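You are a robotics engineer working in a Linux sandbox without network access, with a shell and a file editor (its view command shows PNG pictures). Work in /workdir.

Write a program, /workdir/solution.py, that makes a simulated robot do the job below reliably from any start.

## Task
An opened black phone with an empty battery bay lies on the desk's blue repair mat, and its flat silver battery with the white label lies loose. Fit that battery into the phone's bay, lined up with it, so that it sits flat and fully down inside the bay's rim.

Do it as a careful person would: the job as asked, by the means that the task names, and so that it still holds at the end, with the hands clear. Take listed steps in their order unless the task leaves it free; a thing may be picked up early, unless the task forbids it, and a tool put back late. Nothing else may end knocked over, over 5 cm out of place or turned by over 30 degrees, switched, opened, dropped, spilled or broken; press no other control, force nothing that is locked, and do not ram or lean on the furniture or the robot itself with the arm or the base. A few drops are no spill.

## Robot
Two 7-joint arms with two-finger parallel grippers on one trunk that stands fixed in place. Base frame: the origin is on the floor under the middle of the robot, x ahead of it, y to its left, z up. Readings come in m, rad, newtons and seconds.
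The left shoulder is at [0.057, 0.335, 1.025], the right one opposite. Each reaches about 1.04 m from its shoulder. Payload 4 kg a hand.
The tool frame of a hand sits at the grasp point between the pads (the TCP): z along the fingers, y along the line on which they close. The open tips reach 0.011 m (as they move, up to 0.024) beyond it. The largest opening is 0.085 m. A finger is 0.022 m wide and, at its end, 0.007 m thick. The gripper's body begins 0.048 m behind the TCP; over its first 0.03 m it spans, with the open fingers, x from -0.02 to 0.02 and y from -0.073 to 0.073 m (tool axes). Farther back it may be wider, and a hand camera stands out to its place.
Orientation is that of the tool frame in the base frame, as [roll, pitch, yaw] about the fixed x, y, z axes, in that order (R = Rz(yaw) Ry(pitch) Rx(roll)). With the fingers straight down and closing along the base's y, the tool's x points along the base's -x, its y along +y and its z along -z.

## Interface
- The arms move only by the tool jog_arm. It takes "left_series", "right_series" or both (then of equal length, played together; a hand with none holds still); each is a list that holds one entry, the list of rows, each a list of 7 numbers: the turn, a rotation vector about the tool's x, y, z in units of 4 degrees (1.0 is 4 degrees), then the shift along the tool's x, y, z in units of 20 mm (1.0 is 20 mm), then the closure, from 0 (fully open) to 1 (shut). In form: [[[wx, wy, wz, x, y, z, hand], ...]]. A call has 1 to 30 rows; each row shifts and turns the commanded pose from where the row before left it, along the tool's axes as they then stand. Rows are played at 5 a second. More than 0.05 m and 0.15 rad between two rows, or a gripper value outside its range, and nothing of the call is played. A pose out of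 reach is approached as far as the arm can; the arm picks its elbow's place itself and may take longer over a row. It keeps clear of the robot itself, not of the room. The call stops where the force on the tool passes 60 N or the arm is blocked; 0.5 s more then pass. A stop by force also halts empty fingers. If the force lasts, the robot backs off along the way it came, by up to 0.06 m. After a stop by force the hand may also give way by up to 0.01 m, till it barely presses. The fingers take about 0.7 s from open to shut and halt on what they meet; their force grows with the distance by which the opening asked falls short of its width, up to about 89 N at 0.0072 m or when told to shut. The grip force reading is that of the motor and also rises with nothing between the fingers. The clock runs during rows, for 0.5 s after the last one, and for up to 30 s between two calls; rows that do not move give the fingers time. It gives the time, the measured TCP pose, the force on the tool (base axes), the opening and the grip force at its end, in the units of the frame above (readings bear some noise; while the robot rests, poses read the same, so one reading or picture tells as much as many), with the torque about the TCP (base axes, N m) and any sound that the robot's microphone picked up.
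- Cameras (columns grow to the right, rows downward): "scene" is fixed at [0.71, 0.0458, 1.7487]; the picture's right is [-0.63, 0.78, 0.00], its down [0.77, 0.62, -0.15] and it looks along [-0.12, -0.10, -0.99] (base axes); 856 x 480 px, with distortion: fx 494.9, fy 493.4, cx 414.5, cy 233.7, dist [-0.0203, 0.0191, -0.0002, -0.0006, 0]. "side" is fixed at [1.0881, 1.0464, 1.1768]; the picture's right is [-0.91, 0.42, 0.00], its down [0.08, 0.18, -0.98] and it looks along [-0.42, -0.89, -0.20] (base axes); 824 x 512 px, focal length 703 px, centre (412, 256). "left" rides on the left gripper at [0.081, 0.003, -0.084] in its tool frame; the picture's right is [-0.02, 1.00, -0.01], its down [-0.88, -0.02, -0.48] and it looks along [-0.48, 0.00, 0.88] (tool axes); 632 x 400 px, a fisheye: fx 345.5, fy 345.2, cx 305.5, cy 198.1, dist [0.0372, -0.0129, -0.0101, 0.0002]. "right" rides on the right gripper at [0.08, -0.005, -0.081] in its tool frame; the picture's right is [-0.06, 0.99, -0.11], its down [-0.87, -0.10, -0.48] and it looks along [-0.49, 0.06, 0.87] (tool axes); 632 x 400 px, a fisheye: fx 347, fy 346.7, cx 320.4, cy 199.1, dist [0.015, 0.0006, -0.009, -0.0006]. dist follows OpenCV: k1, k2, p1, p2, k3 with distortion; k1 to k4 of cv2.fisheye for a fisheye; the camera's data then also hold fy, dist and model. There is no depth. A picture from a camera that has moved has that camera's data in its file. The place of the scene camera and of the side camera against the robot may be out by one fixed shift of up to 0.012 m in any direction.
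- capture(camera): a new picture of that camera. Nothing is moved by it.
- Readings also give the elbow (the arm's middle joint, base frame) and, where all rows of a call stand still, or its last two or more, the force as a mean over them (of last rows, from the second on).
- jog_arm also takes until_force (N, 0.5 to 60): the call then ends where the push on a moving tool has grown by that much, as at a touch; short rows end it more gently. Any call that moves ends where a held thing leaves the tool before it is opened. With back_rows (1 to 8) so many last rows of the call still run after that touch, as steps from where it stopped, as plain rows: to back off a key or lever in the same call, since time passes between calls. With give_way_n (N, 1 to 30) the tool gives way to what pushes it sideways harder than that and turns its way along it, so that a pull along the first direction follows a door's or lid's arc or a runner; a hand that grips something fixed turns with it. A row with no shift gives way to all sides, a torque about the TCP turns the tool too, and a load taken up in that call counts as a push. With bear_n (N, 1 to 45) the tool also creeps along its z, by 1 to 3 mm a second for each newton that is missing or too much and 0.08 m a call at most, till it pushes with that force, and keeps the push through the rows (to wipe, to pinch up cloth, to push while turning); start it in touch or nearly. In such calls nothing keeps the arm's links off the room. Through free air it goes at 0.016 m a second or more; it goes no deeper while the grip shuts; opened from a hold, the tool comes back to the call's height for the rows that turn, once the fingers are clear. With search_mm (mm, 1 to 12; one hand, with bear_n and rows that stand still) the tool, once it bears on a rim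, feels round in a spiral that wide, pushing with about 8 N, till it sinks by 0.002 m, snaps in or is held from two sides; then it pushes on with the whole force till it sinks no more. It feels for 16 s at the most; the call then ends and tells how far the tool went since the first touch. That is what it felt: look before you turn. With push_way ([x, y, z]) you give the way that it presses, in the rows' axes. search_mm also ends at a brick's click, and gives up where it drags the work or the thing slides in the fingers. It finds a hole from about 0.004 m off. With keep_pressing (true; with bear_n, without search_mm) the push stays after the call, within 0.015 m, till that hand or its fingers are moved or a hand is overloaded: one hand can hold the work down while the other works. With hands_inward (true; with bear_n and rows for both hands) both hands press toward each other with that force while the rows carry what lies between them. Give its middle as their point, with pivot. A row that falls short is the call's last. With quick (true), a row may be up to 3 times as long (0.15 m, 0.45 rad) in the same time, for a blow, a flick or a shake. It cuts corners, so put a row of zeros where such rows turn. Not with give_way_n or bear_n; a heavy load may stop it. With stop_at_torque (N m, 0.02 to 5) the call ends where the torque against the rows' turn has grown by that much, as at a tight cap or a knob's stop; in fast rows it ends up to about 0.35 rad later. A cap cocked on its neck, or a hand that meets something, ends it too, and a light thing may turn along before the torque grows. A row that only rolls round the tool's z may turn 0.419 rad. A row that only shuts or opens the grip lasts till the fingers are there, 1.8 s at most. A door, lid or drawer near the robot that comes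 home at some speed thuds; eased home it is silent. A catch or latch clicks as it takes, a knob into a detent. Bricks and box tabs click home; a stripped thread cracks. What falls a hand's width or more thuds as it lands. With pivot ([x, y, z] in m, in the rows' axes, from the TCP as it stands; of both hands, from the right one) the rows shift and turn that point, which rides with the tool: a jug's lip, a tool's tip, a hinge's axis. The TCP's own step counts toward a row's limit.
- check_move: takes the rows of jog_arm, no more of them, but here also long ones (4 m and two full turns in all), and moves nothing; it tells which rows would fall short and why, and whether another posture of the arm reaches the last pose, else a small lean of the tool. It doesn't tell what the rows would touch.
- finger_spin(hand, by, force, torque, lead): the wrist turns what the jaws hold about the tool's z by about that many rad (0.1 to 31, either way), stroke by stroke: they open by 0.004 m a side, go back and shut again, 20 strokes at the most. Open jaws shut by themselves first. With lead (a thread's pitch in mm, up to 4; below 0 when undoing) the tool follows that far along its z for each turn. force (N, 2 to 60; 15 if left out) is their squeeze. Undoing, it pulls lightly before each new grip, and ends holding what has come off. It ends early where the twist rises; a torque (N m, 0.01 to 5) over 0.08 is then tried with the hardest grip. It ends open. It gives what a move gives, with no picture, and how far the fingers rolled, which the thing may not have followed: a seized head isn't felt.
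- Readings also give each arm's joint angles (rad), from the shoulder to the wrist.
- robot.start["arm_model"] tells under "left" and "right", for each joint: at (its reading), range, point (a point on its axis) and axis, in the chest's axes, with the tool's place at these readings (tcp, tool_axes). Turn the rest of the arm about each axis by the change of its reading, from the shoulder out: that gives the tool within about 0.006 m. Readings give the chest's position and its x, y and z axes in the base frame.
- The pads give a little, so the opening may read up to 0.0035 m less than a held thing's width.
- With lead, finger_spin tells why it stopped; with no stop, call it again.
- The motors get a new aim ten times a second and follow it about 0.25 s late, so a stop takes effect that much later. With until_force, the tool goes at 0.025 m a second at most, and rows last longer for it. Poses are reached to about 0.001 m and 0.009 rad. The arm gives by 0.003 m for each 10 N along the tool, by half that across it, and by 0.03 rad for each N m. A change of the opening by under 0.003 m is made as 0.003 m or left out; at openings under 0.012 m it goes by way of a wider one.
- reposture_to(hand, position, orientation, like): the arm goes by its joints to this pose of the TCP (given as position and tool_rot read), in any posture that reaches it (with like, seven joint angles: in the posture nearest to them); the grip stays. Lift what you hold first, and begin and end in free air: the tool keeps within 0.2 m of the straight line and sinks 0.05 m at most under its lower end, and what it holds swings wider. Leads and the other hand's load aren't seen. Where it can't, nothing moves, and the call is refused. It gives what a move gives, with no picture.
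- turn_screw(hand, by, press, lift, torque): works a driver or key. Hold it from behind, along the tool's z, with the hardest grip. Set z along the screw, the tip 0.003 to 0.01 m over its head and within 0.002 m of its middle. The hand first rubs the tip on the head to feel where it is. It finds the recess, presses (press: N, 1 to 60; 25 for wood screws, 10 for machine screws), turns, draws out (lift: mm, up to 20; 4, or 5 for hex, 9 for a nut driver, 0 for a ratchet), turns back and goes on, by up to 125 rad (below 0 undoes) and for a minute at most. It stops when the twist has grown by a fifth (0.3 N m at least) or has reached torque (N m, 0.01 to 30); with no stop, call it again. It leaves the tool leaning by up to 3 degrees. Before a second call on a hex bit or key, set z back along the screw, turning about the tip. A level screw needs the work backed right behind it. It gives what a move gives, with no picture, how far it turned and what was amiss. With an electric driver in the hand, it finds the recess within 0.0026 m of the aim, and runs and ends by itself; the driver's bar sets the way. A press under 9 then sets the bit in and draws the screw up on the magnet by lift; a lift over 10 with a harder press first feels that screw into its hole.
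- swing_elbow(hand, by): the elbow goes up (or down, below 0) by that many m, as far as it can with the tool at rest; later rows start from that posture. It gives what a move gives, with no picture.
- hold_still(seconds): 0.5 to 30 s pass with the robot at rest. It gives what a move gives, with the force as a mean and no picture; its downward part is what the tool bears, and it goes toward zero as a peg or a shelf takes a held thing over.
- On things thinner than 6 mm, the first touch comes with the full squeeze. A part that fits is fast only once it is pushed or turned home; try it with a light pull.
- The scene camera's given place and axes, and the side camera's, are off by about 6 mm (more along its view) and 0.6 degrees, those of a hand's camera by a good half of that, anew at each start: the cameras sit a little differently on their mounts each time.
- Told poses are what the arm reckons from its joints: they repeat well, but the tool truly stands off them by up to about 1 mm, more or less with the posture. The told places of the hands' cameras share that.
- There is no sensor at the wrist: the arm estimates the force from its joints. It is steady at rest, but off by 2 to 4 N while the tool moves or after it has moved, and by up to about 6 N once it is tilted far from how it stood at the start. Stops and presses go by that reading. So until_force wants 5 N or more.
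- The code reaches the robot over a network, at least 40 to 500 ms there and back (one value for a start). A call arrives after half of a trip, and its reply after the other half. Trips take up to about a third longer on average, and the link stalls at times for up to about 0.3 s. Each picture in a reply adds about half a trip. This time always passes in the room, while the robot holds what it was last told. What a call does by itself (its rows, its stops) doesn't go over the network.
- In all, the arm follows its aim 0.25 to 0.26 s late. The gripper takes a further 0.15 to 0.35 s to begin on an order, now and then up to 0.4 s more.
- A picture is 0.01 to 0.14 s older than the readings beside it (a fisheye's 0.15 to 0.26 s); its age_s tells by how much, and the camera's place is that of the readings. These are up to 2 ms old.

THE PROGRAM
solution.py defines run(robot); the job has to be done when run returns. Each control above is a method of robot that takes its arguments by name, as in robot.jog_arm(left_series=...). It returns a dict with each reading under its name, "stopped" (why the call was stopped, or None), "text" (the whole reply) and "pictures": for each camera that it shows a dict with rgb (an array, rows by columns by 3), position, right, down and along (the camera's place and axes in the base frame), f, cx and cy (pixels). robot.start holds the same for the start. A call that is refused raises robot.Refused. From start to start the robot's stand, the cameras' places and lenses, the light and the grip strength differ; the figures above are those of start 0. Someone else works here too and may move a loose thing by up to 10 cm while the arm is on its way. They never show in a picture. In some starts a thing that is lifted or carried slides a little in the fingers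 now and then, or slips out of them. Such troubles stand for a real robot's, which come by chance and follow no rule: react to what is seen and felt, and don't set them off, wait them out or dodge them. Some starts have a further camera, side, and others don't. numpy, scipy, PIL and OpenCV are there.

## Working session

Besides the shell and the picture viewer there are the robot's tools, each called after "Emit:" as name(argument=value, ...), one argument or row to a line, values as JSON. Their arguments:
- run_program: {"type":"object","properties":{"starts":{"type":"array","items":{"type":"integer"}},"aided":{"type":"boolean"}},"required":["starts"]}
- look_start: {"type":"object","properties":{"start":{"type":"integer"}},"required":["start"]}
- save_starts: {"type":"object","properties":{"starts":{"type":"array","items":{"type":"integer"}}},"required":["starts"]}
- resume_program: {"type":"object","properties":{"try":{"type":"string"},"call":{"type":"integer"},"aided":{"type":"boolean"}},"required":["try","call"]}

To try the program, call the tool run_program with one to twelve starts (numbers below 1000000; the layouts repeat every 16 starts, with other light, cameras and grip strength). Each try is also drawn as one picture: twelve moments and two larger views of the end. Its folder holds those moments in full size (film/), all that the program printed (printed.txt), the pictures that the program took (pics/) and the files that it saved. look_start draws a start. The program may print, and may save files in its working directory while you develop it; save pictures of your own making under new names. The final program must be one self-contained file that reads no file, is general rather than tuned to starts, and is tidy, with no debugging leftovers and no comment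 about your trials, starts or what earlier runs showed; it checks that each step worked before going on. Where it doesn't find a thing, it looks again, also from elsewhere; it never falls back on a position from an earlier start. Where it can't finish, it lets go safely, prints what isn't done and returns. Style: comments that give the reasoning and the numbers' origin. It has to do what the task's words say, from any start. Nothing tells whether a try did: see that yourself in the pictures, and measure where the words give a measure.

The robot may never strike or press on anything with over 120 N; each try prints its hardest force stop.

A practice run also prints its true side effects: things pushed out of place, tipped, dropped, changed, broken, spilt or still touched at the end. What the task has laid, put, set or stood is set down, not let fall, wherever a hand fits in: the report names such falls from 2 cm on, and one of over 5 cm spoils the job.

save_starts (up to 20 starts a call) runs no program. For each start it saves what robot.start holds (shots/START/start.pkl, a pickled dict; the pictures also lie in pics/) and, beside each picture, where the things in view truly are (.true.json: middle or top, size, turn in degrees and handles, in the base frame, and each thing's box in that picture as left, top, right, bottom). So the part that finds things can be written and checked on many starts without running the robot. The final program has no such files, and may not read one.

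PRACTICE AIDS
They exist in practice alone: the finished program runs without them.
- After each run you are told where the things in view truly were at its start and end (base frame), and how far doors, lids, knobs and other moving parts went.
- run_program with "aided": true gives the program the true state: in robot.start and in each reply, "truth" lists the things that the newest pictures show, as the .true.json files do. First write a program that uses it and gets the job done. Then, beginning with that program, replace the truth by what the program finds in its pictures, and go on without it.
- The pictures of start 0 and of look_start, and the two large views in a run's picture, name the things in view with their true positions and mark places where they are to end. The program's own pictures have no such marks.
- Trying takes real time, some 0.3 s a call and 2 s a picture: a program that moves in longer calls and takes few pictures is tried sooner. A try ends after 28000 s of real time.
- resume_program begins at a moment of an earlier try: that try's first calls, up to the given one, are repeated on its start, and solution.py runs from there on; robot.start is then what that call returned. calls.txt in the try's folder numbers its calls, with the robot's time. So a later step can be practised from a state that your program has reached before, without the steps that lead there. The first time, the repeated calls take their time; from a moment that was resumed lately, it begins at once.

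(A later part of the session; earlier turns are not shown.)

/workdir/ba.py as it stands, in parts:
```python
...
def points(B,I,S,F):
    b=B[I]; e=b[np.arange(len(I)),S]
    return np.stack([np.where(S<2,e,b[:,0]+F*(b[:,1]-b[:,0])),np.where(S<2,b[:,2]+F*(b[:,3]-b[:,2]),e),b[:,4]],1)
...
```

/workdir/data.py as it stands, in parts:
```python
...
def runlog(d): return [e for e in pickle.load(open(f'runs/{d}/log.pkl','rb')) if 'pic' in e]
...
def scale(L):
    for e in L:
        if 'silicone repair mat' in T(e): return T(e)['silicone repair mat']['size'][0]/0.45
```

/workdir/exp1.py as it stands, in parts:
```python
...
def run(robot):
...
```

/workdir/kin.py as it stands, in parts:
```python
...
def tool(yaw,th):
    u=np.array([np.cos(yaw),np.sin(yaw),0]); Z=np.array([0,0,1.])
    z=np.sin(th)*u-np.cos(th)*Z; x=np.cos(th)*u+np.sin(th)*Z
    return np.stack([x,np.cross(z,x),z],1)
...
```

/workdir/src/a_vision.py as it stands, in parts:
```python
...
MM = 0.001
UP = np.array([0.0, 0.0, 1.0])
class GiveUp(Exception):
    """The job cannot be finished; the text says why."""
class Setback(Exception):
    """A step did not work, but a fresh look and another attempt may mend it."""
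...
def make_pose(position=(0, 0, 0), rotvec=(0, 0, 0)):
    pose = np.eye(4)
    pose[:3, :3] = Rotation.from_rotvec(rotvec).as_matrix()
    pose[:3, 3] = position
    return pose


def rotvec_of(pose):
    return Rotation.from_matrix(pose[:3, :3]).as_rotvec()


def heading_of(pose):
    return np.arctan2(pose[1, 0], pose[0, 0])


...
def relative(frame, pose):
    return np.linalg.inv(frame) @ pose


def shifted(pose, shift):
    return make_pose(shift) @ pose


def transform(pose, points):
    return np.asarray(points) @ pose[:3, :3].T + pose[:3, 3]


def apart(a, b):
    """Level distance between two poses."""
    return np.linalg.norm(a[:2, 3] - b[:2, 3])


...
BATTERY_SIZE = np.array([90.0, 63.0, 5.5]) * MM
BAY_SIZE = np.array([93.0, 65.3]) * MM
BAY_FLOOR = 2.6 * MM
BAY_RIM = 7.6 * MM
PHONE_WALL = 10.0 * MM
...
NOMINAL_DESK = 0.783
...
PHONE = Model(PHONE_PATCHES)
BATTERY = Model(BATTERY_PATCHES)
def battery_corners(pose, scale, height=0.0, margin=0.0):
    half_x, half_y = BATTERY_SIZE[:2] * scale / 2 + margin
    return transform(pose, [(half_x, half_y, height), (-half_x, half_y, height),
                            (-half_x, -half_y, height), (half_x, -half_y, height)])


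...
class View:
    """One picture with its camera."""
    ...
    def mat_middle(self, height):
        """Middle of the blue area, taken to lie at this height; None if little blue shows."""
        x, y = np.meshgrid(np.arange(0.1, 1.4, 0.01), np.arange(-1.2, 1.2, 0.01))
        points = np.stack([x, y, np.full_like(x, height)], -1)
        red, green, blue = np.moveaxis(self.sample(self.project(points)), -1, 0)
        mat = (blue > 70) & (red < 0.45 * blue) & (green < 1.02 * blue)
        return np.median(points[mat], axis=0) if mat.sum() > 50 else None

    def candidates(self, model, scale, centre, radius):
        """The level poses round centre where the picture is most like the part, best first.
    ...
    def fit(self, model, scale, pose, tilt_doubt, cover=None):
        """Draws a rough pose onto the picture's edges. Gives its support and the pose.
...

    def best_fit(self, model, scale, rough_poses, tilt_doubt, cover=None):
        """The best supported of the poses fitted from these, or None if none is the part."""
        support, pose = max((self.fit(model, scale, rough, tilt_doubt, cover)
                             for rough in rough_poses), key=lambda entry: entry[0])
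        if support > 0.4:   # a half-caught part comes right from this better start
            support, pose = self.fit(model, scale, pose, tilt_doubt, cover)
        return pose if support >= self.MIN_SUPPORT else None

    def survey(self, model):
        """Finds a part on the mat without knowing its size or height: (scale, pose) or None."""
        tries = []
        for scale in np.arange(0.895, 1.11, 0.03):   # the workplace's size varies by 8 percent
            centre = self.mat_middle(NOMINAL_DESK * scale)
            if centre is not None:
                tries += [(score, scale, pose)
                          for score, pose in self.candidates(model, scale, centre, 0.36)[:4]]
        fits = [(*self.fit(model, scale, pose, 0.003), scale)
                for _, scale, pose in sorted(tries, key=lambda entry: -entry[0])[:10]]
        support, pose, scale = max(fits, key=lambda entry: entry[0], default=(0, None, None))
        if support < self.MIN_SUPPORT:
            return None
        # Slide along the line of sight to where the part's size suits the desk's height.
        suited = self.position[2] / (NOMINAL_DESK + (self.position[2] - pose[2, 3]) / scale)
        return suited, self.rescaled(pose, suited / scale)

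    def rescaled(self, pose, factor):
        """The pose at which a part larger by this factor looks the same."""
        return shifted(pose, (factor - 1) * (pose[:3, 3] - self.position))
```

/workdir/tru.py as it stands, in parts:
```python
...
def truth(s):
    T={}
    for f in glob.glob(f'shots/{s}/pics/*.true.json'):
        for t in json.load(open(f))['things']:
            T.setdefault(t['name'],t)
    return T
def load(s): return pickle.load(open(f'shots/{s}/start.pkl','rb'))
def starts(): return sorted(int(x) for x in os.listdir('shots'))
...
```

```bash
cd /workdir; cat exp1.py; cat t_survey.py; cat tru.py; cat data.py; cat kin.py
```

```text
import numpy as np, pickle
from scipy.spatial.transform import Rotation as Ro
Z=np.array([0,0,1.])
def tool(yaw,th):
    u=np.array([np.cos(yaw),np.sin(yaw),0])
    z=np.sin(th)*u-np.cos(th)*Z; x=np.cos(th)*u+np.sin(th)*Z
    return np.stack([x,np.cross(z,x),z],1)
LOG=[]
class Arm:
    def __init__(s,robot,h):
        s.robot=robot; s.h=h; s.take(robot.start); s.c=0.0; s.cp=s.p.copy(); s.cR=s.R.copy()
    def take(s,r):
        s.r=r; s.p=np.array(r[s.h+'_position']); s.R=Ro.from_euler('xyz',r[s.h+'_tool_rot']).as_matrix()
    def cap(s,tag,cam=None):
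        r=s.robot.capture(camera=cam or s.h); LOG.append(dict(tag=tag,pic=r['pictures'][cam or s.h],p=s.p,R=s.R,w=s.r[s.h+'_width'],truth=r.get('truth')))
    def go(s,p,R,c=None,step=0.03,turn=0.12,tag='',hold=0,quiet=False,**kw):
        if c is not None: s.c=c
        w=Ro.from_matrix(s.cR.T@R).as_rotvec(); d=p-s.cp
        n=int(max(1,np.ceil(np.linalg.norm(d)/step),np.ceil(np.linalg.norm(w)/turn)))
        rows=[]; Q=s.cR
        for i in range(n):
            rows.append([*map(float,w/n/np.radians(4)),*map(float,Q.T@d/n/0.02),s.c]); Q=Q@Ro.from_rotvec(w/n).as_matrix()
        rows+= [[0,0,0,0,0,0,s.c]]*hold
        r=s.robot.jog_arm(**{s.h+'_series':[rows]},**kw); s.take(r)
        if r['stopped']: 
            e=d/np.linalg.norm(d); s.cp=s.cp+e*((s.p-s.cp)@e)
        else: s.cp=np.array(p); s.cR=R
        LOG.append(dict(tag=tag,p=s.p,R=s.R,cp=s.cp,cR=s.cR,F=r[s.h+'_ft_force'],q=r[s.h+'_joint angles'],w=r[s.h+'_width']))
        if not quiet: print(tag,'t',r['time_s'],'err',np.round((s.p-p)*1e3,2),np.round(Ro.from_matrix(s.R@R.T).as_rotvec()*1e3,1),'F',r[s.h+'_ft_force'],'w',r[s.h+'_width'],r[s.h+'_grip_force'],bool(r['stopped']),s.p)
        return r
def run(robot):
  try:
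    T={t['name']:t for t in robot.start['truth']}
    a=T['old phone battery']; b=T["phone's battery bay"]; y=np.radians(b['yaw']+180)
    B=np.array(b['top']); C=np.array(a['centre'])
    A=Arm(robot,'right' if B[1]<0.3 else 'left'); R=tool(y,np.radians(42)); off=R@[0.011,0,-0.018]
    u=np.array([np.cos(y),np.sin(y),0]); v=np.cross(Z,u)
    body(robot,A,B,C,R,off,y,u,v)
  finally:
    pickle.dump(LOG,open('log.pkl','wb'))
def body(robot,A,B,C,R,off,y,u,v):
    S={}
    def cap(tag):
        A.cap(tag)
        for t in LOG[-1]['truth']:
            if t['name'] in ('old phone battery',"phone's battery bay"):
                k='C' if 'centre' in t else 'B'; new=(np.array(t.get('centre',t.get('top'))),np.radians(t['yaw']+180))
                if k in S and not S.get('held') and np.linalg.norm(S[k][0]-new[0])>0.004: print('MOVED',k,tag,S[k],new)
                S[k]=new
    def pose(k,h,th=42,dy=0):
        R=tool(S[k][1]+dy,np.radians(th)); return S[k][0]+R@[0.011,0,-0.018]+h*Z,R
    S['B']=(B,y); S['C']=(C,y)
    q=dict(quiet=True)
    A.go(*pose('B',0.12),**q); cap('B120')
    A.go(*pose('B',0.02),**q); cap('B20')
    if B[1]>0.3:
        for th,dy in ((20,0),(55,0),(20,0.9),(45,0.9),(20,0),(20,-1.0),(45,-1.0),(10,-1.57),(42,0)):
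            if dy>0 and th>30: continue
            A.go(*pose('B',0.025,th,dy),**q); cap('Bv')
        A.go(*pose('C',0.025),**q)
        for th,dy in ((20,0),(20,-1.0),(45,-1.0),(10,-1.57),(42,0)):
            A.go(*pose('C',0.025,th,dy),**q); cap('Cv')
    A.go(*pose('C',0.06),**q); cap('C60')
    A.go(*pose('C',0.015),**q); cap('C15')
    A.go(*pose('C',0.005),**q); cap('C5')
    P,R=pose('C',-0.02)
    for c in (0.0,0.06,0.12):
        A.go(A.cp,R,c=c,**q)
        A.go(P,R,tag='touch',step=0.001,until_force=6); z=A.p[2]
        A.go(A.cp+0.007*Z,R,**q)
    P[2]=z+0.004
    A.go(P,R,**q)
    A.go(P,R,c=0.3,**q)
    A.go(P,R,c=1-(A.r[A.h+'_width']-0.005)/0.085,tag='grip'); cap('grip'); S['held']=1
    P=A.cp.copy(); rel=R.T@(S['C'][0]-P)
    A.go(P+0.022*Z,R,tag='lift',step=0.005); cap('lift')
    R=pose('B',0)[1]; D=S['B'][0]-R@rel; D[2]=P[2]
    A.go(D+0.022*Z,R,tag='over',step=0.015); cap('over')
    A.go(D+0.012*Z,R,step=0.005,**q); cap('low')
    A.go(D-0.002*Z,R,tag='touch',step=0.001,until_force=6); cap('rim')
    A.go(A.cp+0.001*Z,R,**q)
    A.go(A.cp,R,c=0.1,hold=3,**q)
    A.go(A.cp+0.01*Z,R,c=0,**q); cap('after'); print('END',S)
import sys,time; sys.path.insert(0,'src')
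from a_vision import *; from tru import *
cv2.setNumThreads(1)
of=View.fit; S=[]
def f(s,*a,**k):
    r=of(s,*a,**k); S.append(r); return r
View.fit=f; View.MIN_SUPPORT=0
cam=sys.argv[1]
for s in starts():
    T=truth(s); v=View(load(s)['pictures'][cam]); out=[]; t0=time.time(); bad=False
    for m,t in ((PHONE,T["phone's battery bay"]),(BATTERY,T['old phone battery'])):
        S.clear(); r=v.survey(m); c=np.array(t.get('top',t.get('centre')))-[0,0,0.003]
        k,p=r; dy=(np.degrees(heading_of(p))-t['yaw'])%360-180; sup=max(x[0] for x in S)
        other=max([x[0] for x in S if apart(x[1],p)>0.04 or np.linalg.norm(rotvec_of(relative(p,x[1])))>0.3],default=0)
        out+=[np.round((p[:3,3]-c)*1e3).astype(int),'%.0f %.2f/%.2f'%(dy,sup,other)]
        bad|= sup<0.8 or abs(dy)>2 or np.linalg.norm(p[:3,3]-c)>0.025
    if bad or s<2: print(s,*out,'%.1fs'%(time.time()-t0))
import json,pickle,sys,glob,os
def truth(s):
    T={}
    for f in glob.glob(f'shots/{s}/pics/*.true.json'):
        for t in json.load(open(f))['things']:
            T.setdefault(t['name'],t)
    return T
def load(s): return pickle.load(open(f'shots/{s}/start.pkl','rb'))
def starts(): return sorted(int(x) for x in os.listdir('shots'))
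if __name__=='__main__':
  for s in starts():
    T=truth(s); d=load(s)
    print(s, list(d['pictures']), d['left_position'], d['right_position'], d['pictures']['scene']['position'], d['pictures']['scene']['rgb'].shape,d['pictures']['scene']['f'])
    for n in ['old phone battery',"phone's battery bay",'opened phone']:
        print('    ',{k:v for k,v in T.get(n,{}).items() if k!='box'})
import pickle,numpy as np
def runlog(d): return [e for e in pickle.load(open(f'runs/{d}/log.pkl','rb')) if 'pic' in e]
def T(e): return {t['name']:t for t in e['truth']}
def scale(L):
    for e in L:
        if 'silicone repair mat' in T(e): return T(e)['silicone repair mat']['size'][0]/0.45
import numpy as np
from scipy.spatial.transform import Rotation as Ro
from scipy.optimize import least_squares
from tru import *
def fk(m,q,chest):
    R=np.eye(3); t=np.zeros(3); pts=[]
    for i in range(7):
        p=np.array(m['point'][i]); a=np.array(m['axis'][i])
        pts.append(R@p+t+chest)
        Q=Ro.from_rotvec(a/np.linalg.norm(a)*(q[i]-m['at'][i])).as_matrix()
        t=t+R@(p-Q@p); R=R@Q
    return R@np.array(m['tcp'])+t+chest, R@np.array(m['tool_axes']).T, np.array(pts)
def tool(yaw,th):
    u=np.array([np.cos(yaw),np.sin(yaw),0]); Z=np.array([0,0,1.])
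    z=np.sin(th)*u-np.cos(th)*Z; x=np.cos(th)*u+np.sin(th)*Z
    return np.stack([x,np.cross(z,x),z],1)
if __name__=='__main__':
  for s in range(16):
    T=truth(s); d=load(s); b=T["phone's battery bay"]; a=T['old phone battery']; y=np.radians(b['yaw']+180)
    out=[]
    for h,sg in (('left',1),('right',-1)):
        sh=np.array([0.057,0.335*sg,1.025])
        for P in (a['centre'],b['top']):
            ok=[t for t in range(0,80) if np.linalg.norm(np.array(P)+tool(y,np.radians(t))@[0.011*(t>0),0,-0.328]-sh)<0.72]
            out.append(ok[0] if ok else None)
    h='left' if out[0]==0 else 'right'
    m=d['arm_model'][h]; R=tool(y,np.radians(40)); P=np.array(a['centre'])+R@[0.011,0,-0.018]
    q0=np.array(m['at']); q0[6]=0
    def f(q):
        p,Q,_=fk(m,q,np.array(d['chest position']))
        return np.r_[p-P,0.3*Ro.from_matrix(Q.T@R).as_rotvec(),1e-3*(q-q0)]
    r=least_squares(f,q0)
    print(s,out,h,np.round(m['at'],2),np.round(r.x,2),np.round(fk(m,r.x,np.array(d['chest position']))[2][3],2))
```

```bash
cd /workdir; J=/tmp/bash_jobs.1000/05633413f5e4; kill -- -$(cat $J/pid); sleep 1; tail -c 1500 $J/stdout | tail -n +2; cat > t_prof.py <<'E'
import sys,time; sys.path.insert(0,'src')
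from a_vision import *; from tru import *
cv2.setNumThreads(1)
import cProfile,pstats
v=View(load(0)['pictures']['scene'])
cProfile.run('r=v.survey(PHONE)','/tmp/p'); print(r)
pstats.Stats('/tmp/p').sort_stats('tottime').print_stats(8)
E
python3 t_prof.py | cut -c1-150
```

```text
(np.float64(1.0457310108797153), array([[ 7.25284369e-01, -6.88449405e-01,  3.57442698e-07,
         7.26382003e-01],
       [ 6.88449404e-01,  7.25284368e-01, -5.72991912e-05,
         8.29134027e-03],
       [ 3.91883465e-05,  4.18042890e-05,  9.99999998e-01,
         8.18807382e-01],
       [ 0.00000000e+00,  0.00000000e+00,  0.00000000e+00,
         1.00000000e+00]]))
Tue Jan  5 01:40:41 2027    /tmp/p

         114282 function calls in 4.479 seconds

   Ordered by: internal time
   List reduced from 165 to 8 due to restriction <8>

   ncalls  tottime  percall  cumtime  percall filename:lineno(function)
      480    3.593    0.007    3.593    0.007 {matchTemplate}
      480    0.446    0.001    0.446    0.001 {warpAffine}
     1186    0.123    0.000    0.170    0.000 /workdir/src/a_vision.py:177(project)
       66    0.067    0.001    0.067    0.001 {remap}
        8    0.050    0.006    4.320    0.540 /workdir/src/a_vision.py:213(candidates)
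     2171    0.026    0.000    0.034    0.000 /workdir/src/a_vision.py:29(make_pose)
```

View /workdir/start0/pics/000_scene.png

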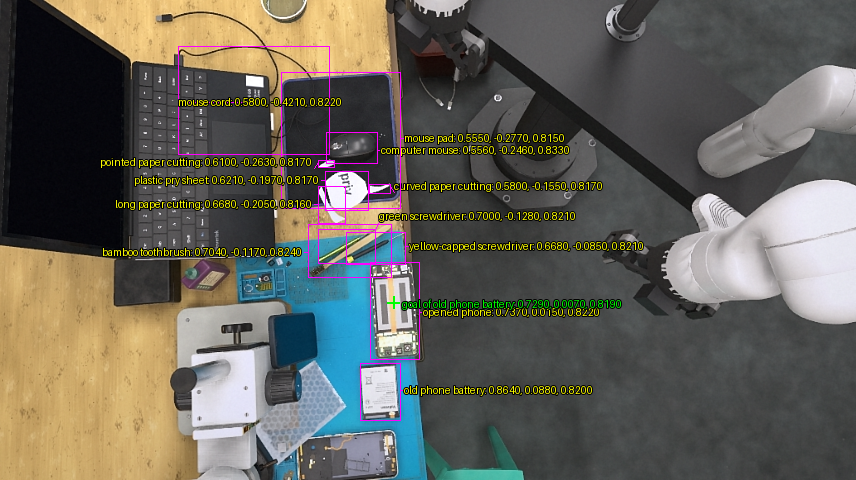

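```bash
cd /workdir; cat > t_logs.py <<'E'
import sys,time; sys.path.insert(0,'src')
from a_vision import *; from data import *
cv2.setNumThreads(1)
np.set_printoptions(suppress=True,precision=1,linewidth=200)
for s in (1,2,3,4,5,6,11):
    L=runlog(f'008_start{s}'); k=scale(L); P=B=None; print('start',s,'k %.3f'%k); inh=None
    for e in L:
        t=T(e); tag=e['tag']
        if tag in('Bv','Cv'): continue
        v=View(e['pic']); H=np.eye(4); H[:3,:3]=e['R']; H[:3,3]=e['p']
        b=t.get('old phone battery'); p=t.get("phone's battery bay")
        if b: B=make_pose(np.array(b['centre'])-[0,0,0.00275*k],np.radians(b['yaw']+180)*UP)
        if p: P=make_pose(np.array(p['top'])-[0,0,0.0026*k],np.radians(p['yaw']+180)*UP)
        sb,fb=v.fit(BATTERY,k,B,0.05); sb,fb=v.fit(BATTERY,k,fb,0.05)
        cov=battery_corners(fb,k,0.0055*k,0.001) if sb>0.5 else None
        sp,fp=v.fit(PHONE,k,P,0.01,cov); sp,fp=v.fit(PHONE,k,fp,0.01,cov)
        out=[tag.ljust(5),'%.2f %.2f'%(sb,sp)]
        f=lambda M: np.r_[M[:3,3]*1e3,np.degrees(rotvec_of(M))]
        if sb>0.5: out+=['B',f(relative(B,fb))]
        if sp>0.5: out+=['P',f(relative(P,fp))]
        if sb>0.5 and sp>0.5 and tag in('rim','after'): out+=['rel',f(relative(fp,fb)),'true',f(relative(P,B))[[0,1,2,5]]]
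        if s in(1,11) or tag in ('rim','after'): print(*(out if s in (1,11) else out[:2]+out[6:]))
E
python3 t_logs.py
```

```text
start 1 k 1.053
B120  0.99 0.97 B [ 1.1 -0.2 -0.7 -1.1  0.1  0.1] P [ 0.8 -1.  -2.8 -0.2 -0.4  0.2]
B20   0.00 0.96 P [-0.2 -0.6 -3.   0.3 -0.2  0.1]
C60   1.00 0.00 B [-0.6 -1.6 -2.  -0.5  0.   0.1]
C15   1.00 0.00 B [-0.9 -0.9 -1.9  0.2  0.   0.1]
C5    0.97 0.00 B [-1.  -1.4 -2.2 -0.2 -0.4  0.1]
grip  1.00 0.00 B [-0.8 -1.1 -2.2 -0.  -0.2  0.1]
lift  1.00 0.00 B [-1.6 -1.6 -2.3 -0.  -0.2  0.1]
over  1.00 0.90 B [-1.7 -1.4 -1.9  0.  -0.1  0.1] P [-0.7 -1.5 -2.2  0.1  0.3  0.1]
low   1.00 0.84 B [-0.8 -1.4 -2.   0.  -0.2  0.1] P [-0.4 -1.2 -2.5  0.3 -0.   0.1]
rim   1.00 0.84 B [-1.1 -0.8 -2.4 -0.4 -0.3  0.1] P [-0.5 -1.1 -2.4  0.2 -0.1  0. ] rel [ 0.1 -0.4  7.8 -0.6 -0.3  0. ] true [ 0.7 -0.7  7.8  0. ]
after 1.00 0.92 B [-1.  -1.4 -2.9 -0.2 -0.1  0.1] P [-0.5 -1.4 -2.6  0.3 -0.   0.1] rel [-0.5 -0.   2.6 -0.5 -0.1 -0. ] true [0.  0.  2.8 0. ]
start 2 k 1.076
rim   1.00 0.85 rel [ 0.7 -0.3  7.9 -0.4  0.1  0.1] true [ 0.7  0.7  6.8 -0. ]
after 1.00 0.94 rel [ 0.1 -0.4  3.1 -0.3 -0.   0. ] true [-0.  -0.   1.8 -0. ]
start 3 k 1.076
rim   1.00 0.82 rel [ 0.8  0.4  8.1 -0.8  0.5  0.2] true [0.7 0.8 7.8 0. ]
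after 1.00 0.93 rel [ 0.4  0.6  2.9 -0.7  0.5  0.3] true [0.  0.  2.8 0. ]
start 4 k 0.929
rim   1.00 0.86 rel [ 0.9 -0.4  7.8 -0.4  0.  -0. ] true [ 0.7 -0.7  7.9  0. ]
after 1.00 0.93 rel [ 0.5  0.1  2.5 -0.3 -0.1 -0.1] true [-0.   0.   1.9  0. ]
start 5 k 0.951
rim   0.54 0.25
after 0.59 0.20
start 6 k 0.924
rim   1.00 0.83 rel [ 1.1 -0.7  8.2 -0.2  0.  -0. ] true [ 1.4 -0.2  8.9  0. ]
after 0.98 0.93 rel [ 0.7  0.6  2.8 -0.4  0.   0.2] true [0.8 0.6 2.9 0. ]
start 11 k 0.927
B120  0.62 0.96 B [-7.5  2.6  9.2  2.2 -6.9  1.5] P [ 3.5  2.3  6.   0.  -0.   0.4]
B20   0.55 0.97 B [-11.9   2.1   9.2   4.8  -2.    0.7] P [ 2.   1.7  5.3 -0.1 -0.3  0.2]
C60   0.99 0.00 B [ 3.3  2.7  6.6 -0.9 -0.5  0.5]
C15   1.00 0.00 B [ 2.3  1.7  6.  -0.4 -0.1  0.3]
C5    1.00 0.00 B [ 2.3  1.5  7.4 -0.2 -0.7  0.3]
grip  1.00 0.00 B [ 2.4  2.3  6.9 -0.3 -0.3  0.4]
lift  0.51 0.00 B [-1.5 -0.2 -6.8  0.3  0.6  0.2]
over  1.00 0.25 B [ 2.6  1.7  6.1 -0.4 -0.2  0.4]
low   1.00 0.16 B [ 2.8  2.4  6.6 -0.4 -0.2  0.3]
rim   1.00 0.25 B [ 2.4  1.9  7.1 -0.7 -0.3  0.4]
after 1.00 0.25 B [ 3.2  1.9  6.  -0.6 -0.1  0.1]
```

```bash
cd /workdir; python3 - <<'E'
s=open('src/a_vision.py').read()
i=s.index('    def best_fit(')
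s=s[:i]+'''    def best_fit(self, model, scale, rough_poses, tilt_doubt, cover=None):
        """The best supported of the poses fitted from these, or None if none is the part."""
        support, pose = max((self.fit(model, scale, rough, tilt_doubt, cover)
                             for rough in rough_poses), key=lambda entry: entry[0])
        if support > 0.4:   # a half-caught part comes right from this better start
            support, pose = self.fit(model, scale, pose, tilt_doubt, cover)
        return pose if support >= self.MIN_SUPPORT else None

    def search(self, model, scale, centre, radius, tilt_doubt, cover=None):
        """The pose of a part that lies anywhere within radius of centre, or None."""
        rough_poses = [pose for _, pose in self.candidates(model, scale, centre, radius)[:8]]
        return self.best_fit(model, scale, rough_poses, tilt_doubt, cover)

    def find(self, model, scale, expected, tilt_doubt, cover=None):
        """Looks for a part where it is expected, then next to there, then all round."""
        beside = [expected @ make_pose((x * MM, y * MM, 0))
                  for x in range(-12, 13, 6) for y in (-6, 0, 6)]
        for rough_poses in ([expected], beside):
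            pose = self.best_fit(model, scale, rough_poses, tilt_doubt, cover)
            if pose is not None:
                return pose
        # 0.25 m takes in a whole phone that someone has moved by 0.1 m.
        top = expected[:3, 3] + model.points[:, 2].mean() * scale * UP
        return self.search(model, scale, top, 0.25, tilt_doubt, cover)

    def survey(self):
        """Finds both parts knowing neither size nor height: (scale, phone, battery) or None."""
        level = 0.003   # from afar a tilt cannot be told, so the parts are taken to lie flat
        fits = []
        for scale in np.linspace(0.92, 1.08, 5):   # the workplace's size varies by 8 percent
            centre = self.mat_middle(NOMINAL_DESK * scale)
            if centre is not None:
                fits += [(*self.fit(PHONE, scale, rough, level), scale)
                         for _, rough in self.candidates(PHONE, scale, centre, 0.33)[:3]]
        support, phone, scale = max(fits, key=lambda entry: entry[0], default=(0, None, None))
        if support < self.MIN_SUPPORT:
            return None
        # Slide along the line of sight to where the phone's size suits the desk's height.
        suited = self.position[2] / (NOMINAL_DESK + (self.position[2] - phone[2, 3]) / scale)
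        phone = self.rescaled(phone, suited / scale)
        battery = self.search(BATTERY, suited, phone[:3, 3] + BATTERY_SIZE[2] * UP, 0.36, level)
        if battery is None:
            return None
        # Both lie on one mat, and the larger part tells its height better.
        depths = [self.position[2] - pose[2, 3] for pose in (phone, battery)]
        return suited, phone, self.rescaled(battery, depths[0] / depths[1])

    def rescaled(self, pose, factor):
        """The pose at which a part larger by this factor looks the same."""
        return shifted(pose, (factor - 1) * (pose[:3, 3] - self.position))
'''
open('src/a_vision.py','w').write(s)
E
cat > t_survey.py <<'E'
import sys,time; sys.path.insert(0,'src')
from a_vision import *; from tru import *
cv2.setNumThreads(1)
of=View.fit; S=[]
def f(s,m,*a,**k):
    r=of(s,m,*a,**k); S.append((*r,m)); return r
View.fit=f; View.MIN_SUPPORT=0
cam=sys.argv[1]
for s in starts()[int(sys.argv[2])::2]:
    T=truth(s); v=View(load(s)['pictures'][cam]); out=[]; t0=time.time(); bad=False
    S.clear(); k,P,B=v.survey()
    for m,t,p in ((PHONE,T["phone's battery bay"],P),(BATTERY,T['old phone battery'],B)):
        c=np.array(t.get('top',t.get('centre')))-[0,0,0.003]
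        dy=(np.degrees(heading_of(p))-t['yaw'])%360-180; sup=max(x[0] for x in S if x[2] is m)
        other=max([x[0] for x in S if x[2] is m and (apart(x[1],p)>0.04 or np.linalg.norm(rotvec_of(relative(p,x[1])))>0.3)],default=0)
        out+=[np.round((p[:3,3]-c)*1e3).astype(int),'%.0f %.2f/%.2f'%(dy,sup,other)]
        bad|= sup<0.8 or abs(dy)>2 or np.linalg.norm(p[:3,3]-c)>0.025
    if bad or s<2: print(s,*out,'%.1fs'%(time.time()-t0),flush=True)
E
export OMP_NUM_THREADS=1 OPENBLAS_NUM_THREADS=1; python3 t_survey.py scene 0 > /tmp/s0.txt & python3 t_survey.py scene 1 > /tmp/s1.txt; wait; cat /tmp/s0.txt /tmp/s1.txt
```

```text
0 [-3  1  3] -0 0.96/0.31 [1 1 2] -0 1.00/0.86 3.2s
1 [  6 -17  -2] -0 0.98/0.44 [  6 -18  -2] -0 1.00/0.85 3.5s
```

```bash
cd /workdir; cat > src/b_arm.py <<'E'


# ---------------------------------------------------------------- moving an arm

def hand_pose(place, lean, opening):
    """The tool pose that puts the fingertips' lowest corners to both sides of place.

    The fingers close along the place's y and lean toward its x by this angle from plumb, with
    the camera ahead, so that it sees the phone's main board beyond a battery that is held.
    """
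    turn = make_pose(place[:3, 3], heading_of(place) * UP)
    down = make_pose(rotvec=(np.pi, 0, 0)) @ make_pose(rotvec=(0, lean, 0))
    # The fingers swing on links, so their tips run on an arc: this one passes through the
    # gripper's 11 mm beyond the TCP when open and 24 mm when shut. They are 22 mm wide.
    beyond = np.sqrt(0.0571 ** 2 - (opening / 2 - 0.005) ** 2) - 0.032
    return turn @ down @ make_pose((0.011, 0, -beyond))


class Arm:
    """One arm, moved along straight lines to poses in the base frame."""

    FULL_OPENING = 0.085
    ROW_TURN, ROW_SHIFT, MOST_ROWS = np.radians(4), 0.02, 30   # units and limit of jog_arm
    # Of the 1.04 m reach, 0.31 m lie beyond the wrist; 1 cm of the rest is kept in hand.
    HAND_LENGTH, WRIST_REACH = 0.31, 0.72
    # From 25 degrees of lean the camera is about over what is held; beyond 50 the box on the
    # back of the hand comes near the desk.
    LEANS = np.radians(np.arange(25, 51))
    # The force reading is off by up to 4 N in motion, so 6 N is the lightest sure touch.
    TOUCH = 6

    def __init__(self, robot, side):
        self.robot, self.side = robot, side
        sideways = 0.335 if side == "left" else -0.335
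        self.shoulder = np.add(robot.start["chest position"], (0.057, sideways, 0))
        self.closure = 0.0
        self.read(robot.start)
        self.home = self.pose

    def read(self, reply):
        turn = Rotation.from_euler("xyz", reply[f"{self.side}_tool_rot"])
        self.pose = make_pose(reply[f"{self.side}_position"], turn.as_rotvec())
        self.opening = reply[f"{self.side}_width"]

    def view(self):
        return View(self.robot.capture(camera=self.side)["pictures"][self.side])

    def stretch(self, place, lean):
        """How far the wrist must be from the shoulder to work at this place."""
        wrist = transform(hand_pose(place, lean, self.FULL_OPENING), (0, 0, -self.HAND_LENGTH))
        return np.linalg.norm(wrist - self.shoulder)

    def lean_for(self, *places):
        """The least lean that reaches all these places, or else the most there is."""
        return next((lean for lean in self.LEANS
                     if all(self.stretch(place, lean) < self.WRIST_REACH for place in places)),
                    self.LEANS[-1])

    def play(self, steps, **options):
        """Plays rows and lets the arm come to rest. Gives why it stopped early, or None."""
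        rows = [[*map(float, step), self.closure] for step in [*steps, *np.zeros((2, 6))]]
        for first in range(0, len(rows), self.MOST_ROWS):
            series = {f"{self.side}_series": [rows[first:first + self.MOST_ROWS]]}
            reply = self.robot.jog_arm(**series, **options)
            self.read(reply)
            if reply["stopped"]:
                return reply["stopped"]
        return None

    def glide(self, target, step, **options):
        """Goes straight toward target, by step metres a row. Gives why it stopped, or None."""
        way = relative(self.pose, target)
        shift, turn = way[:3, 3], rotvec_of(way)
        count = int(max(np.linalg.norm(shift) / step, np.linalg.norm(turn) / 0.1)) + 1
        # Each row is taken along the tool's axes as the rows before have turned them.
        shifts = Rotation.from_rotvec(np.outer(np.arange(count), -turn / count)).apply(shift)
        return self.play([np.append(turn / self.ROW_TURN, row / self.ROW_SHIFT) / count
                          for row in shifts], **options)

    def move(self, target, step=0.02, **options):
        """Goes to target through what should be free air, and checks that it got there."""
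        for _ in range(2):
            stopped = self.glide(target, step, **options)
            if stopped:
                raise Setback(f"the arm was stopped on its way ({stopped})")
            left = relative(self.pose, target)
            # Twice the 1 mm and 0.009 rad to which poses are reached.
            if np.linalg.norm(left[:3, 3]) < 2 * MM and np.linalg.norm(rotvec_of(left)) < 0.02:
                return
        raise Setback("the arm does not reach its place")

    def creep(self, target):
        """A slow move close to things, which ends at a light push."""
        self.move(target, step=4 * MM, until_force=2 * self.TOUCH)

    def go_to_height(self, height):
        """Goes straight up or down until the TCP reads this height to half a millimetre."""
        for _ in range(4):
            missing = height - self.pose[2, 3]
            if abs(missing) < 0.5 * MM:
                return
            self.glide(shifted(self.pose, missing * UP), step=5 * MM)

    def feel_down(self, depth, force=TOUCH):
        """Goes down in 1 mm rows by this much at most. Tells whether it touched something."""
        return bool(self.glide(shifted(self.pose, -depth * UP), step=MM, until_force=force))

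    def set_opening(self, opening):
        self.closure = float(np.clip(1 - opening / self.FULL_OPENING, 0, 1))
        self.play(np.zeros((3, 6)))   # the gripper takes up to 0.75 s to begin
E
cat > src/c_job.py <<'E'


# ---------------------------------------------------------------- the job

def survey(robot, arms):
    """Finds phone and battery from afar, first clearing the view if that is needed."""
    for cleared in (False, True):
        if cleared:
            for arm in arms:
                # Up and toward its own shoulder is away from the desk, whatever lies there.
                inward = (arm.shoulder - arm.home[:3, 3]) * (0.25, 0.25, 0)
                arm.move(shifted(arm.home, inward + 0.1 * UP))
        for camera in ("scene", "left", "right"):
            found = View(robot.capture(camera=camera)["pictures"][camera]).survey()
            if found is not None:
                return found
    raise GiveUp("no camera shows both the phone and the battery")


class Job:
    """What is known of the phone and the battery, and the steps that bring them together."""

    ATTEMPTS = 8
    # Heights of the fingertips for looking. The high one takes in 0.1 m all round a part; the
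    # low one still clears a battery on top of the phone if the camera is 10 mm out.
    HIGH_LOOK, LOW_LOOK = 0.12, 0.03
    # How far a part may seem tilted (rad): the phone only by the camera's own error, the
    # battery also because it may lie on something or have turned in the fingers.
    PHONE_TILT, BATTERY_TILT = 0.01, 0.1

    def __init__(self, robot):
        self.robot = robot
        self.arms = [Arm(robot, "left"), Arm(robot, "right")]
        self.scale, self.phone, self.battery = survey(robot, self.arms)
        self.arm = min(self.arms, key=lambda arm: max(
            arm.stretch(place, Arm.LEANS[-1]) for place in (self.phone, self.battery)))
        self.camera_drop = 0.0   # how much too high the hand camera sees things, once felt
        self.felt_mat = False
        self.taken_at = None     # the tool pose in which the battery was gripped, while held

    @property
    def width(self):
        return BATTERY_SIZE[1] * self.scale

    @property
    def straddle(self):
        """Opening round the battery: 6 mm a side covers the camera's error, yet needs little
        room beside it."""
        return self.width + 12 * MM

    # ------------------------------------------------------------ looking

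    def view(self):
        view = self.arm.view()
        view.position = view.position - self.camera_drop * UP
        return view

    def sight_battery(self, view):
        found = view.find(BATTERY, self.scale, self.battery, self.BATTERY_TILT)
        if found is not None:
            self.battery = found
        return found

    def sight_phone(self, view):
        cover = battery_corners(self.battery, self.scale, BATTERY_SIZE[2] * self.scale, MM)
        found = view.find(PHONE, self.scale, self.phone, self.PHONE_TILT, cover)
        if found is not None:
            self.phone = found
        return found

    def look_from(self, place, height):
        """A picture with the empty fingers this high over a place."""
        self.arm.move(hand_pose(shifted(place, height * UP), self.arm.lean_for(place), self.width))
        return self.view()

    def inspect(self, sight, place, name):
        """Measures a part from right above, following it if someone has moved it."""
        for _ in range(4):
            for height in (self.LOW_LOOK, self.HIGH_LOOK, 2 * self.HIGH_LOOK):
                view = self.look_from(place, height)
                found = sight(view)
                if found is not None:
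                    break
            else:
                raise Setback(f"the {name} is out of sight")
            if height == self.LOW_LOOK and apart(found, place) < 15 * MM:
                return view
            place = found
        raise Setback(f"the {name} does not stay in its place")

    def measure_scale(self):
        """Finds the parts' true size from how the phone grows as the camera comes down."""
        high = self.look_from(self.phone, self.HIGH_LOOK)
        if self.sight_phone(high) is None:
            raise Setback("the phone is out of sight")
        far = high.position[2] - self.phone[2, 3]
        low = self.inspect(self.sight_phone, self.phone, "phone")
        near = low.position[2] - self.phone[2, 3]
        factor = (high.position[2] - low.position[2]) / (far - near)
        self.scale *= factor
        self.phone = low.rescaled(self.phone, factor)
        self.battery = shifted(self.battery, (self.phone[2, 3] - self.battery[2, 3]) * UP)

    def misfit(self, battery):
        """The share of the bay's clearance that the worst corner uses up; over 1 won't fit."""
        corners = battery_corners(relative(self.phone, battery), self.scale)[:, :2] / self.scale
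        return np.max((2 * np.abs(corners) - BATTERY_SIZE[:2]) / (BAY_SIZE - BATTERY_SIZE[:2]))

    def highest_corner(self):
        """How far the battery's underside stands off the bay's floor at most."""
        corners = battery_corners(relative(self.phone, self.battery), self.scale)
        return corners[:, 2].max() - BAY_FLOOR * self.scale

    def seated(self):
        """Inside the rim, and nearer to the floor than to the rim's top at every corner."""
        return (self.misfit(self.battery) < 2
                and self.highest_corner() < (BAY_RIM - BAY_FLOOR) * self.scale / 2)

    # ------------------------------------------------------------ handling

    def pick_up(self):
        """Pinches the battery across its middle, with the fingertips just off what is below."""
        arm = self.arm
        arm.set_opening(self.straddle)
        self.inspect(self.sight_battery, self.battery, "battery")
        lean = arm.lean_for(self.battery, self.phone)
        arm.creep(hand_pose(shifted(self.battery, 15 * MM * UP), lean, self.width))
        self.expect_battery_unmoved()

        level = hand_pose(self.battery, lean, arm.opening)[2, 3]   # tips as low as its underside
        if not self.felt_mat:
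            if not arm.feel_down(arm.pose[2, 3] - level + 12 * MM):
                raise Setback("the mat was not felt beside the battery")
            floor = arm.pose[2, 3]
            self.expect_battery_unmoved()
            self.camera_drop = hand_pose(self.battery, lean, arm.opening)[2, 3] - floor
            self.phone, self.battery = (shifted(pose, -self.camera_drop * UP)
                                        for pose in (self.phone, self.battery))
            self.felt_mat = True
            tips = 1.5 * MM
        else:
            arm.feel_down(arm.pose[2, 3] - level)
            tips = max(arm.pose[2, 3] - level + 0.7 * MM, 1.5 * MM)
            self.expect_battery_unmoved()
        if tips > BATTERY_SIZE[2] * self.scale - MM:
            raise Setback("there is no room for the fingers beside the battery")

        arm.go_to_height(hand_pose(self.battery, lean, self.width)[2, 3] + tips)
        arm.set_opening(self.width - 5 * MM)
        self.taken_at = arm.pose
        if abs(arm.opening - self.width) > 3 * MM:
            raise Setback("the fingers did not close on the battery")

    def expect_battery_unmoved(self):
        before = self.battery
        if self.sight_battery(self.view()) is None or apart(self.battery, before) > 3 * MM:
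            raise Setback("the battery has moved")

    def check_load(self):
        """Sees how the battery now sits in the fingers. Gives the picture."""
        view = self.view()
        if self.sight_battery(view) is None or self.arm.opening < self.width - 3 * MM:
            raise Setback("the battery has slipped from the fingers")
        return view

    def bring_load(self, place):
        """Moves the held battery to this pose, by the readings."""
        in_hand = relative(self.arm.pose, self.battery)
        try:
            self.arm.creep(place @ np.linalg.inv(in_hand))
        finally:
            self.battery = self.arm.pose @ in_hand

    def over_bay(self, height):
        return self.phone @ make_pose(height * UP)

    def carry(self):
        """Takes the battery over the bay, just high enough to clear the phone's wall."""
        height = PHONE_WALL * self.scale + 7 * MM
        self.check_load()
        self.bring_load(shifted(self.battery, (self.phone[2, 3] + height - self.battery[2, 3]) * UP))
        self.check_load()
        self.bring_load(self.lined_up())

    def lined_up(self):
        """Where the battery would be if it were slid and turned, as it is, over the bay."""
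        offset = relative(self.phone, self.battery)
        astray = make_pose(offset[:3, 3] * (1, 1, 0), heading_of(offset) * UP)
        return self.phone @ relative(astray, offset)

    def line_up(self):
        """Corrects the held battery until one picture shows it square over the bay."""
        for round_ in range(6):
            if self.sight_phone(self.check_load()) is None:
                raise Setback("the phone is out of sight")
            if self.misfit(self.battery) < 0.4 + 0.1 * round_:
                return
            for _ in range(4):
                self.bring_load(self.lined_up())
                if self.misfit(self.battery) < 0.3:
                    break
        raise Setback("the battery would not line up with the bay")

    def insert(self):
        """Lowers the battery until the fingertips meet the phone's wall, and lets it in."""
        self.line_up()
        in_hand = relative(self.arm.pose, self.battery)
        self.arm.feel_down(relative(self.phone, self.battery)[2, 3])
        # Fingers that open while they bear on the wall would drag the phone along.
        self.arm.go_to_height(self.arm.pose[2, 3] + MM)
        self.battery = self.arm.pose @ in_hand
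        self.line_up()
        self.release()

    def release(self):
        self.arm.set_opening(self.straddle)
        self.taken_at = None
        self.rise(self.LOW_LOOK)

    def rise(self, height):
        self.arm.glide(shifted(self.arm.pose, height * UP), step=0.01)

    def press(self):
        """Presses on the middle of the battery with both fingertips."""
        arm, spread = self.arm, self.width / 2
        arm.set_opening(spread)
        top = shifted(self.battery, BATTERY_SIZE[2] * self.scale * UP)
        touching = hand_pose(top, arm.lean_for(top), spread)
        arm.creep(shifted(touching, 6 * MM * UP))
        arm.feel_down(10 * MM, force=10)
        self.felt = arm.pose[2, 3] - touching[2, 3]
        self.rise(0.02)
        arm.set_opening(self.straddle)

    def put_down(self):
        """Frees the hand: what it still holds is set down where it was taken from."""
        arm = self.arm
        if self.taken_at is not None and arm.opening > self.width - 3 * MM:
            above = arm.pose[2, 3] - self.taken_at[2, 3]
            arm.glide(shifted(self.taken_at, above * UP), step=4 * MM, until_force=2 * arm.TOUCH)
            arm.feel_down(above)
        self.release()

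    def look_at_bay(self):
        def sight_both(view):
            if apart(self.battery, self.phone) < BATTERY_SIZE[0]:
                self.sight_battery(view)
            return self.sight_phone(view)
        self.inspect(sight_both, self.phone, "phone")

    def work(self):
        self.measure_scale()
        for _ in range(self.ATTEMPTS):
            try:
                if not self.seated():
                    self.pick_up()
                    self.carry()
                    self.insert()
                    self.look_at_bay()
                if self.seated():
                    self.press()
                    self.look_at_bay()
                if self.seated():
                    self.rise(self.HIGH_LOOK)
                    return
            except Setback as setback:
                print(f"Looking again: {setback}.")
                self.put_down()
                self.look_at_bay()
        raise GiveUp("it did not work in several attempts")


def run(robot):
    try:
        Job(robot).work()
        print("The battery sits flat in the phone's bay.")
    except (GiveUp, Setback, robot.Refused) as reason:
        print(f"Not done: the battery is not fitted into the phone's bay, as {reason}.")
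E
cat > src/z_debug.py <<'E'


# DEBUG
import pickle as _pk, time as _tm, traceback as _tb
np.set_printoptions(suppress=True, precision=2, linewidth=200)
_T = []; _PICS = []; _ST = {'t': 0, 'd': 0}
def _log(*a): _T.append('%6.1f ' % _ST['t'] + '  ' * _ST['d'] + ' '.join(str(x) for x in a))
def _f(M): return None if M is None else np.r_[M[:3, 3] * 1e3, np.degrees(Rotation.from_matrix(M[:3, :3]).as_euler('xyz'))]
def _wrap(cls, name, after=None):
    o = getattr(cls, name)
    def g(s, *a, **k):
        if after is None: _log('>', name); _ST['d'] += 1
        try: r = o(s, *a, **k)
        except Exception as e:
            if after is None: _log('!!', name, repr(e)[:300])
            raise
        finally:
            if after is None: _ST['d'] -= 1
        if after: after(s, r, *a, **k)
        return r
    setattr(cls, name, g)
for _n in 'measure_scale pick_up carry insert line_up release press put_down look_at_bay inspect slide_home drag'.split():
    if hasattr(Job, _n): _wrap(Job, _n)
def _rd(s, r, reply):
    _ST['t'] = reply['time_s']; _ST['n'] = _ST.get('n', -2) + 1
    _log('#%d' % _ST['n'], s.side, _f(s.pose), 'w %.1f' % (s.opening * 1e3), 'g', reply[s.side + '_grip_force'], 'F', reply[s.side + '_ft_force'], 'q', np.round(reply[s.side + '_joint angles'], 1)[3:], (reply.get('stopped') or '')[:150])
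    for l in reply.get('text', '').split('\n'):
        if 'sound' in l.lower() or 'heard' in l.lower(): _log('SOUND', l[:200])
_wrap(Arm, 'read', _rd)
def _fit(s, r, *a, **k): _ST['sup'] = r[0]; _ST['fits'] = _ST.get('fits', 0) + 1
_wrap(View, 'fit', _fit)
def _vi(s, r, pic): _ST['n'] += 1; _PICS.append(pic); _log('#%d' % _ST['n'], 'PIC', len(_PICS) - 1)
_wrap(View, '__init__', _vi)
def _sb(s, r, v): _log('battery', _f(r), 'sup %.2f' % _ST['sup'], 'fits', _ST.pop('fits', 0), 'in hand', None if r is None else _f(relative(s.arm.pose, r)), 'k %.3f drop %.1f' % (s.scale, s.camera_drop * 1e3))
def _sp(s, r, v): _log('phone', _f(r), 'sup %.2f' % _ST['sup'], 'fits', _ST.pop('fits', 0), 'rel', _f(relative(s.phone, s.battery)), 'misfit %.2f hi %.1f' % (s.misfit(s.battery), s.highest_corner() * 1e3)); _ST['job'] = s
_wrap(Job, 'sight_battery', _sb); _wrap(Job, 'sight_phone', _sp)
_run = run
def run(robot):
    try: _run(robot)
    finally:
        open('trace.txt', 'w').write('\n'.join(_T) + '\n'); _pk.dump(_PICS, open('pics.pkl', 'wb'))
        s = _ST.get('job')
        if s: print('rel', _f(relative(s.phone, s.battery)), 'k %.3f drop %.1f felt %.1f' % (s.scale, s.camera_drop * 1e3, getattr(s, 'felt', 0) * 1e3), 'pics', len(_PICS))
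E
cat > mk.sh <<'E'
#!/bin/sh
cd /workdir; cat src/a_vision.py src/b_arm.py src/c_job.py "$@" > solution.py; python3 -c "import ast;ast.parse(open('solution.py').read())"
E
chmod +x mk.sh; ./mk.sh src/z_debug.py; python3 - <<'E'
from solution import *
from kin import tool
from tru import *
P=make_pose((0.7,0,0.8),0.7*UP)
print(hand_pose(P,0.6,0.065)[:3,:3]-tool(0.7,0.6))
class R: pass
for s in range(16):
    r=R(); r.start=load(s); T=truth(s); a=T['old phone battery']; b=T["phone's battery bay"]
    B=make_pose(a['centre'],np.radians(a['yaw']+180)*UP); P=make_pose(b['top'],np.radians(b['yaw']+180)*UP)
    print(s,[(h,round(max(Arm(r,h).stretch(p,Arm.LEANS[-1]) for p in (P,B)),3),round(max(Arm(r,h).stretch(p,Arm.LEANS[0]) for p in (P,B)),3),round(np.degrees(Arm(r,h).lean_for(P,B)))) for h in ('left','right')])
E
```

```text
[[-0.  0. -0.]
 [ 0.  0. -0.]
 [-0.  0.  0.]]
0 [('left', np.float64(0.757), np.float64(0.796), 50), ('right', np.float64(0.685), np.float64(0.796), 42)]
1 [('left', np.float64(0.751), np.float64(0.783), 50), ('right', np.float64(0.664), np.float64(0.774), 37)]
2 [('left', np.float64(0.754), np.float64(0.784), 50), ('right', np.float64(0.611), np.float64(0.723), 26)]
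3 [('left', np.float64(0.805), np.float64(0.842), 50), ('right', np.float64(0.662), np.float64(0.773), 36)]
4 [('left', np.float64(0.785), np.float64(0.799), 50), ('right', np.float64(0.637), np.float64(0.733), 28)]
5 [('left', np.float64(0.797), np.float64(0.812), 50), ('right', np.float64(0.61), np.float64(0.707), 25)]
6 [('left', np.float64(0.715), np.float64(0.734), 38), ('right', np.float64(0.693), np.float64(0.793), 42)]
7 [('left', np.float64(0.52), np.float64(0.563), 25), ('right', np.float64(0.881), np.float64(0.987), 50)]
8 [('left', np.float64(0.739), np.float64(0.767), 50), ('right', np.float64(0.617), np.float64(0.729), 27)]
9 [('left', np.float64(0.783), np.float64(0.805), 50), ('right', np.float64(0.606), np.float64(0.708), 25)]
10 [('left', np.float64(0.763), np.float64(0.778), 50), ('right', np.float64(0.612), np.float64(0.711), 25)]
11 [('left', np.float64(0.518), np.float64(0.539), 25), ('right', np.float64(0.861), np.float64(0.956), 50)]
12 [('left', np.float64(0.755), np.float64(0.773), 50), ('right', np.float64(0.623), np.float64(0.724), 26)]
13 [('left', np.float64(0.77), np.float64(0.789), 50), ('right', np.float64(0.582), np.float64(0.683), 25)]
14 [('left', np.float64(0.786), np.float64(0.809), 50), ('right', np.float64(0.643), np.float64(0.748), 31)]
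15 [('left', np.float64(0.77), np.float64(0.793), 50), ('right', np.float64(0.635), np.float64(0.742), 30)]
```

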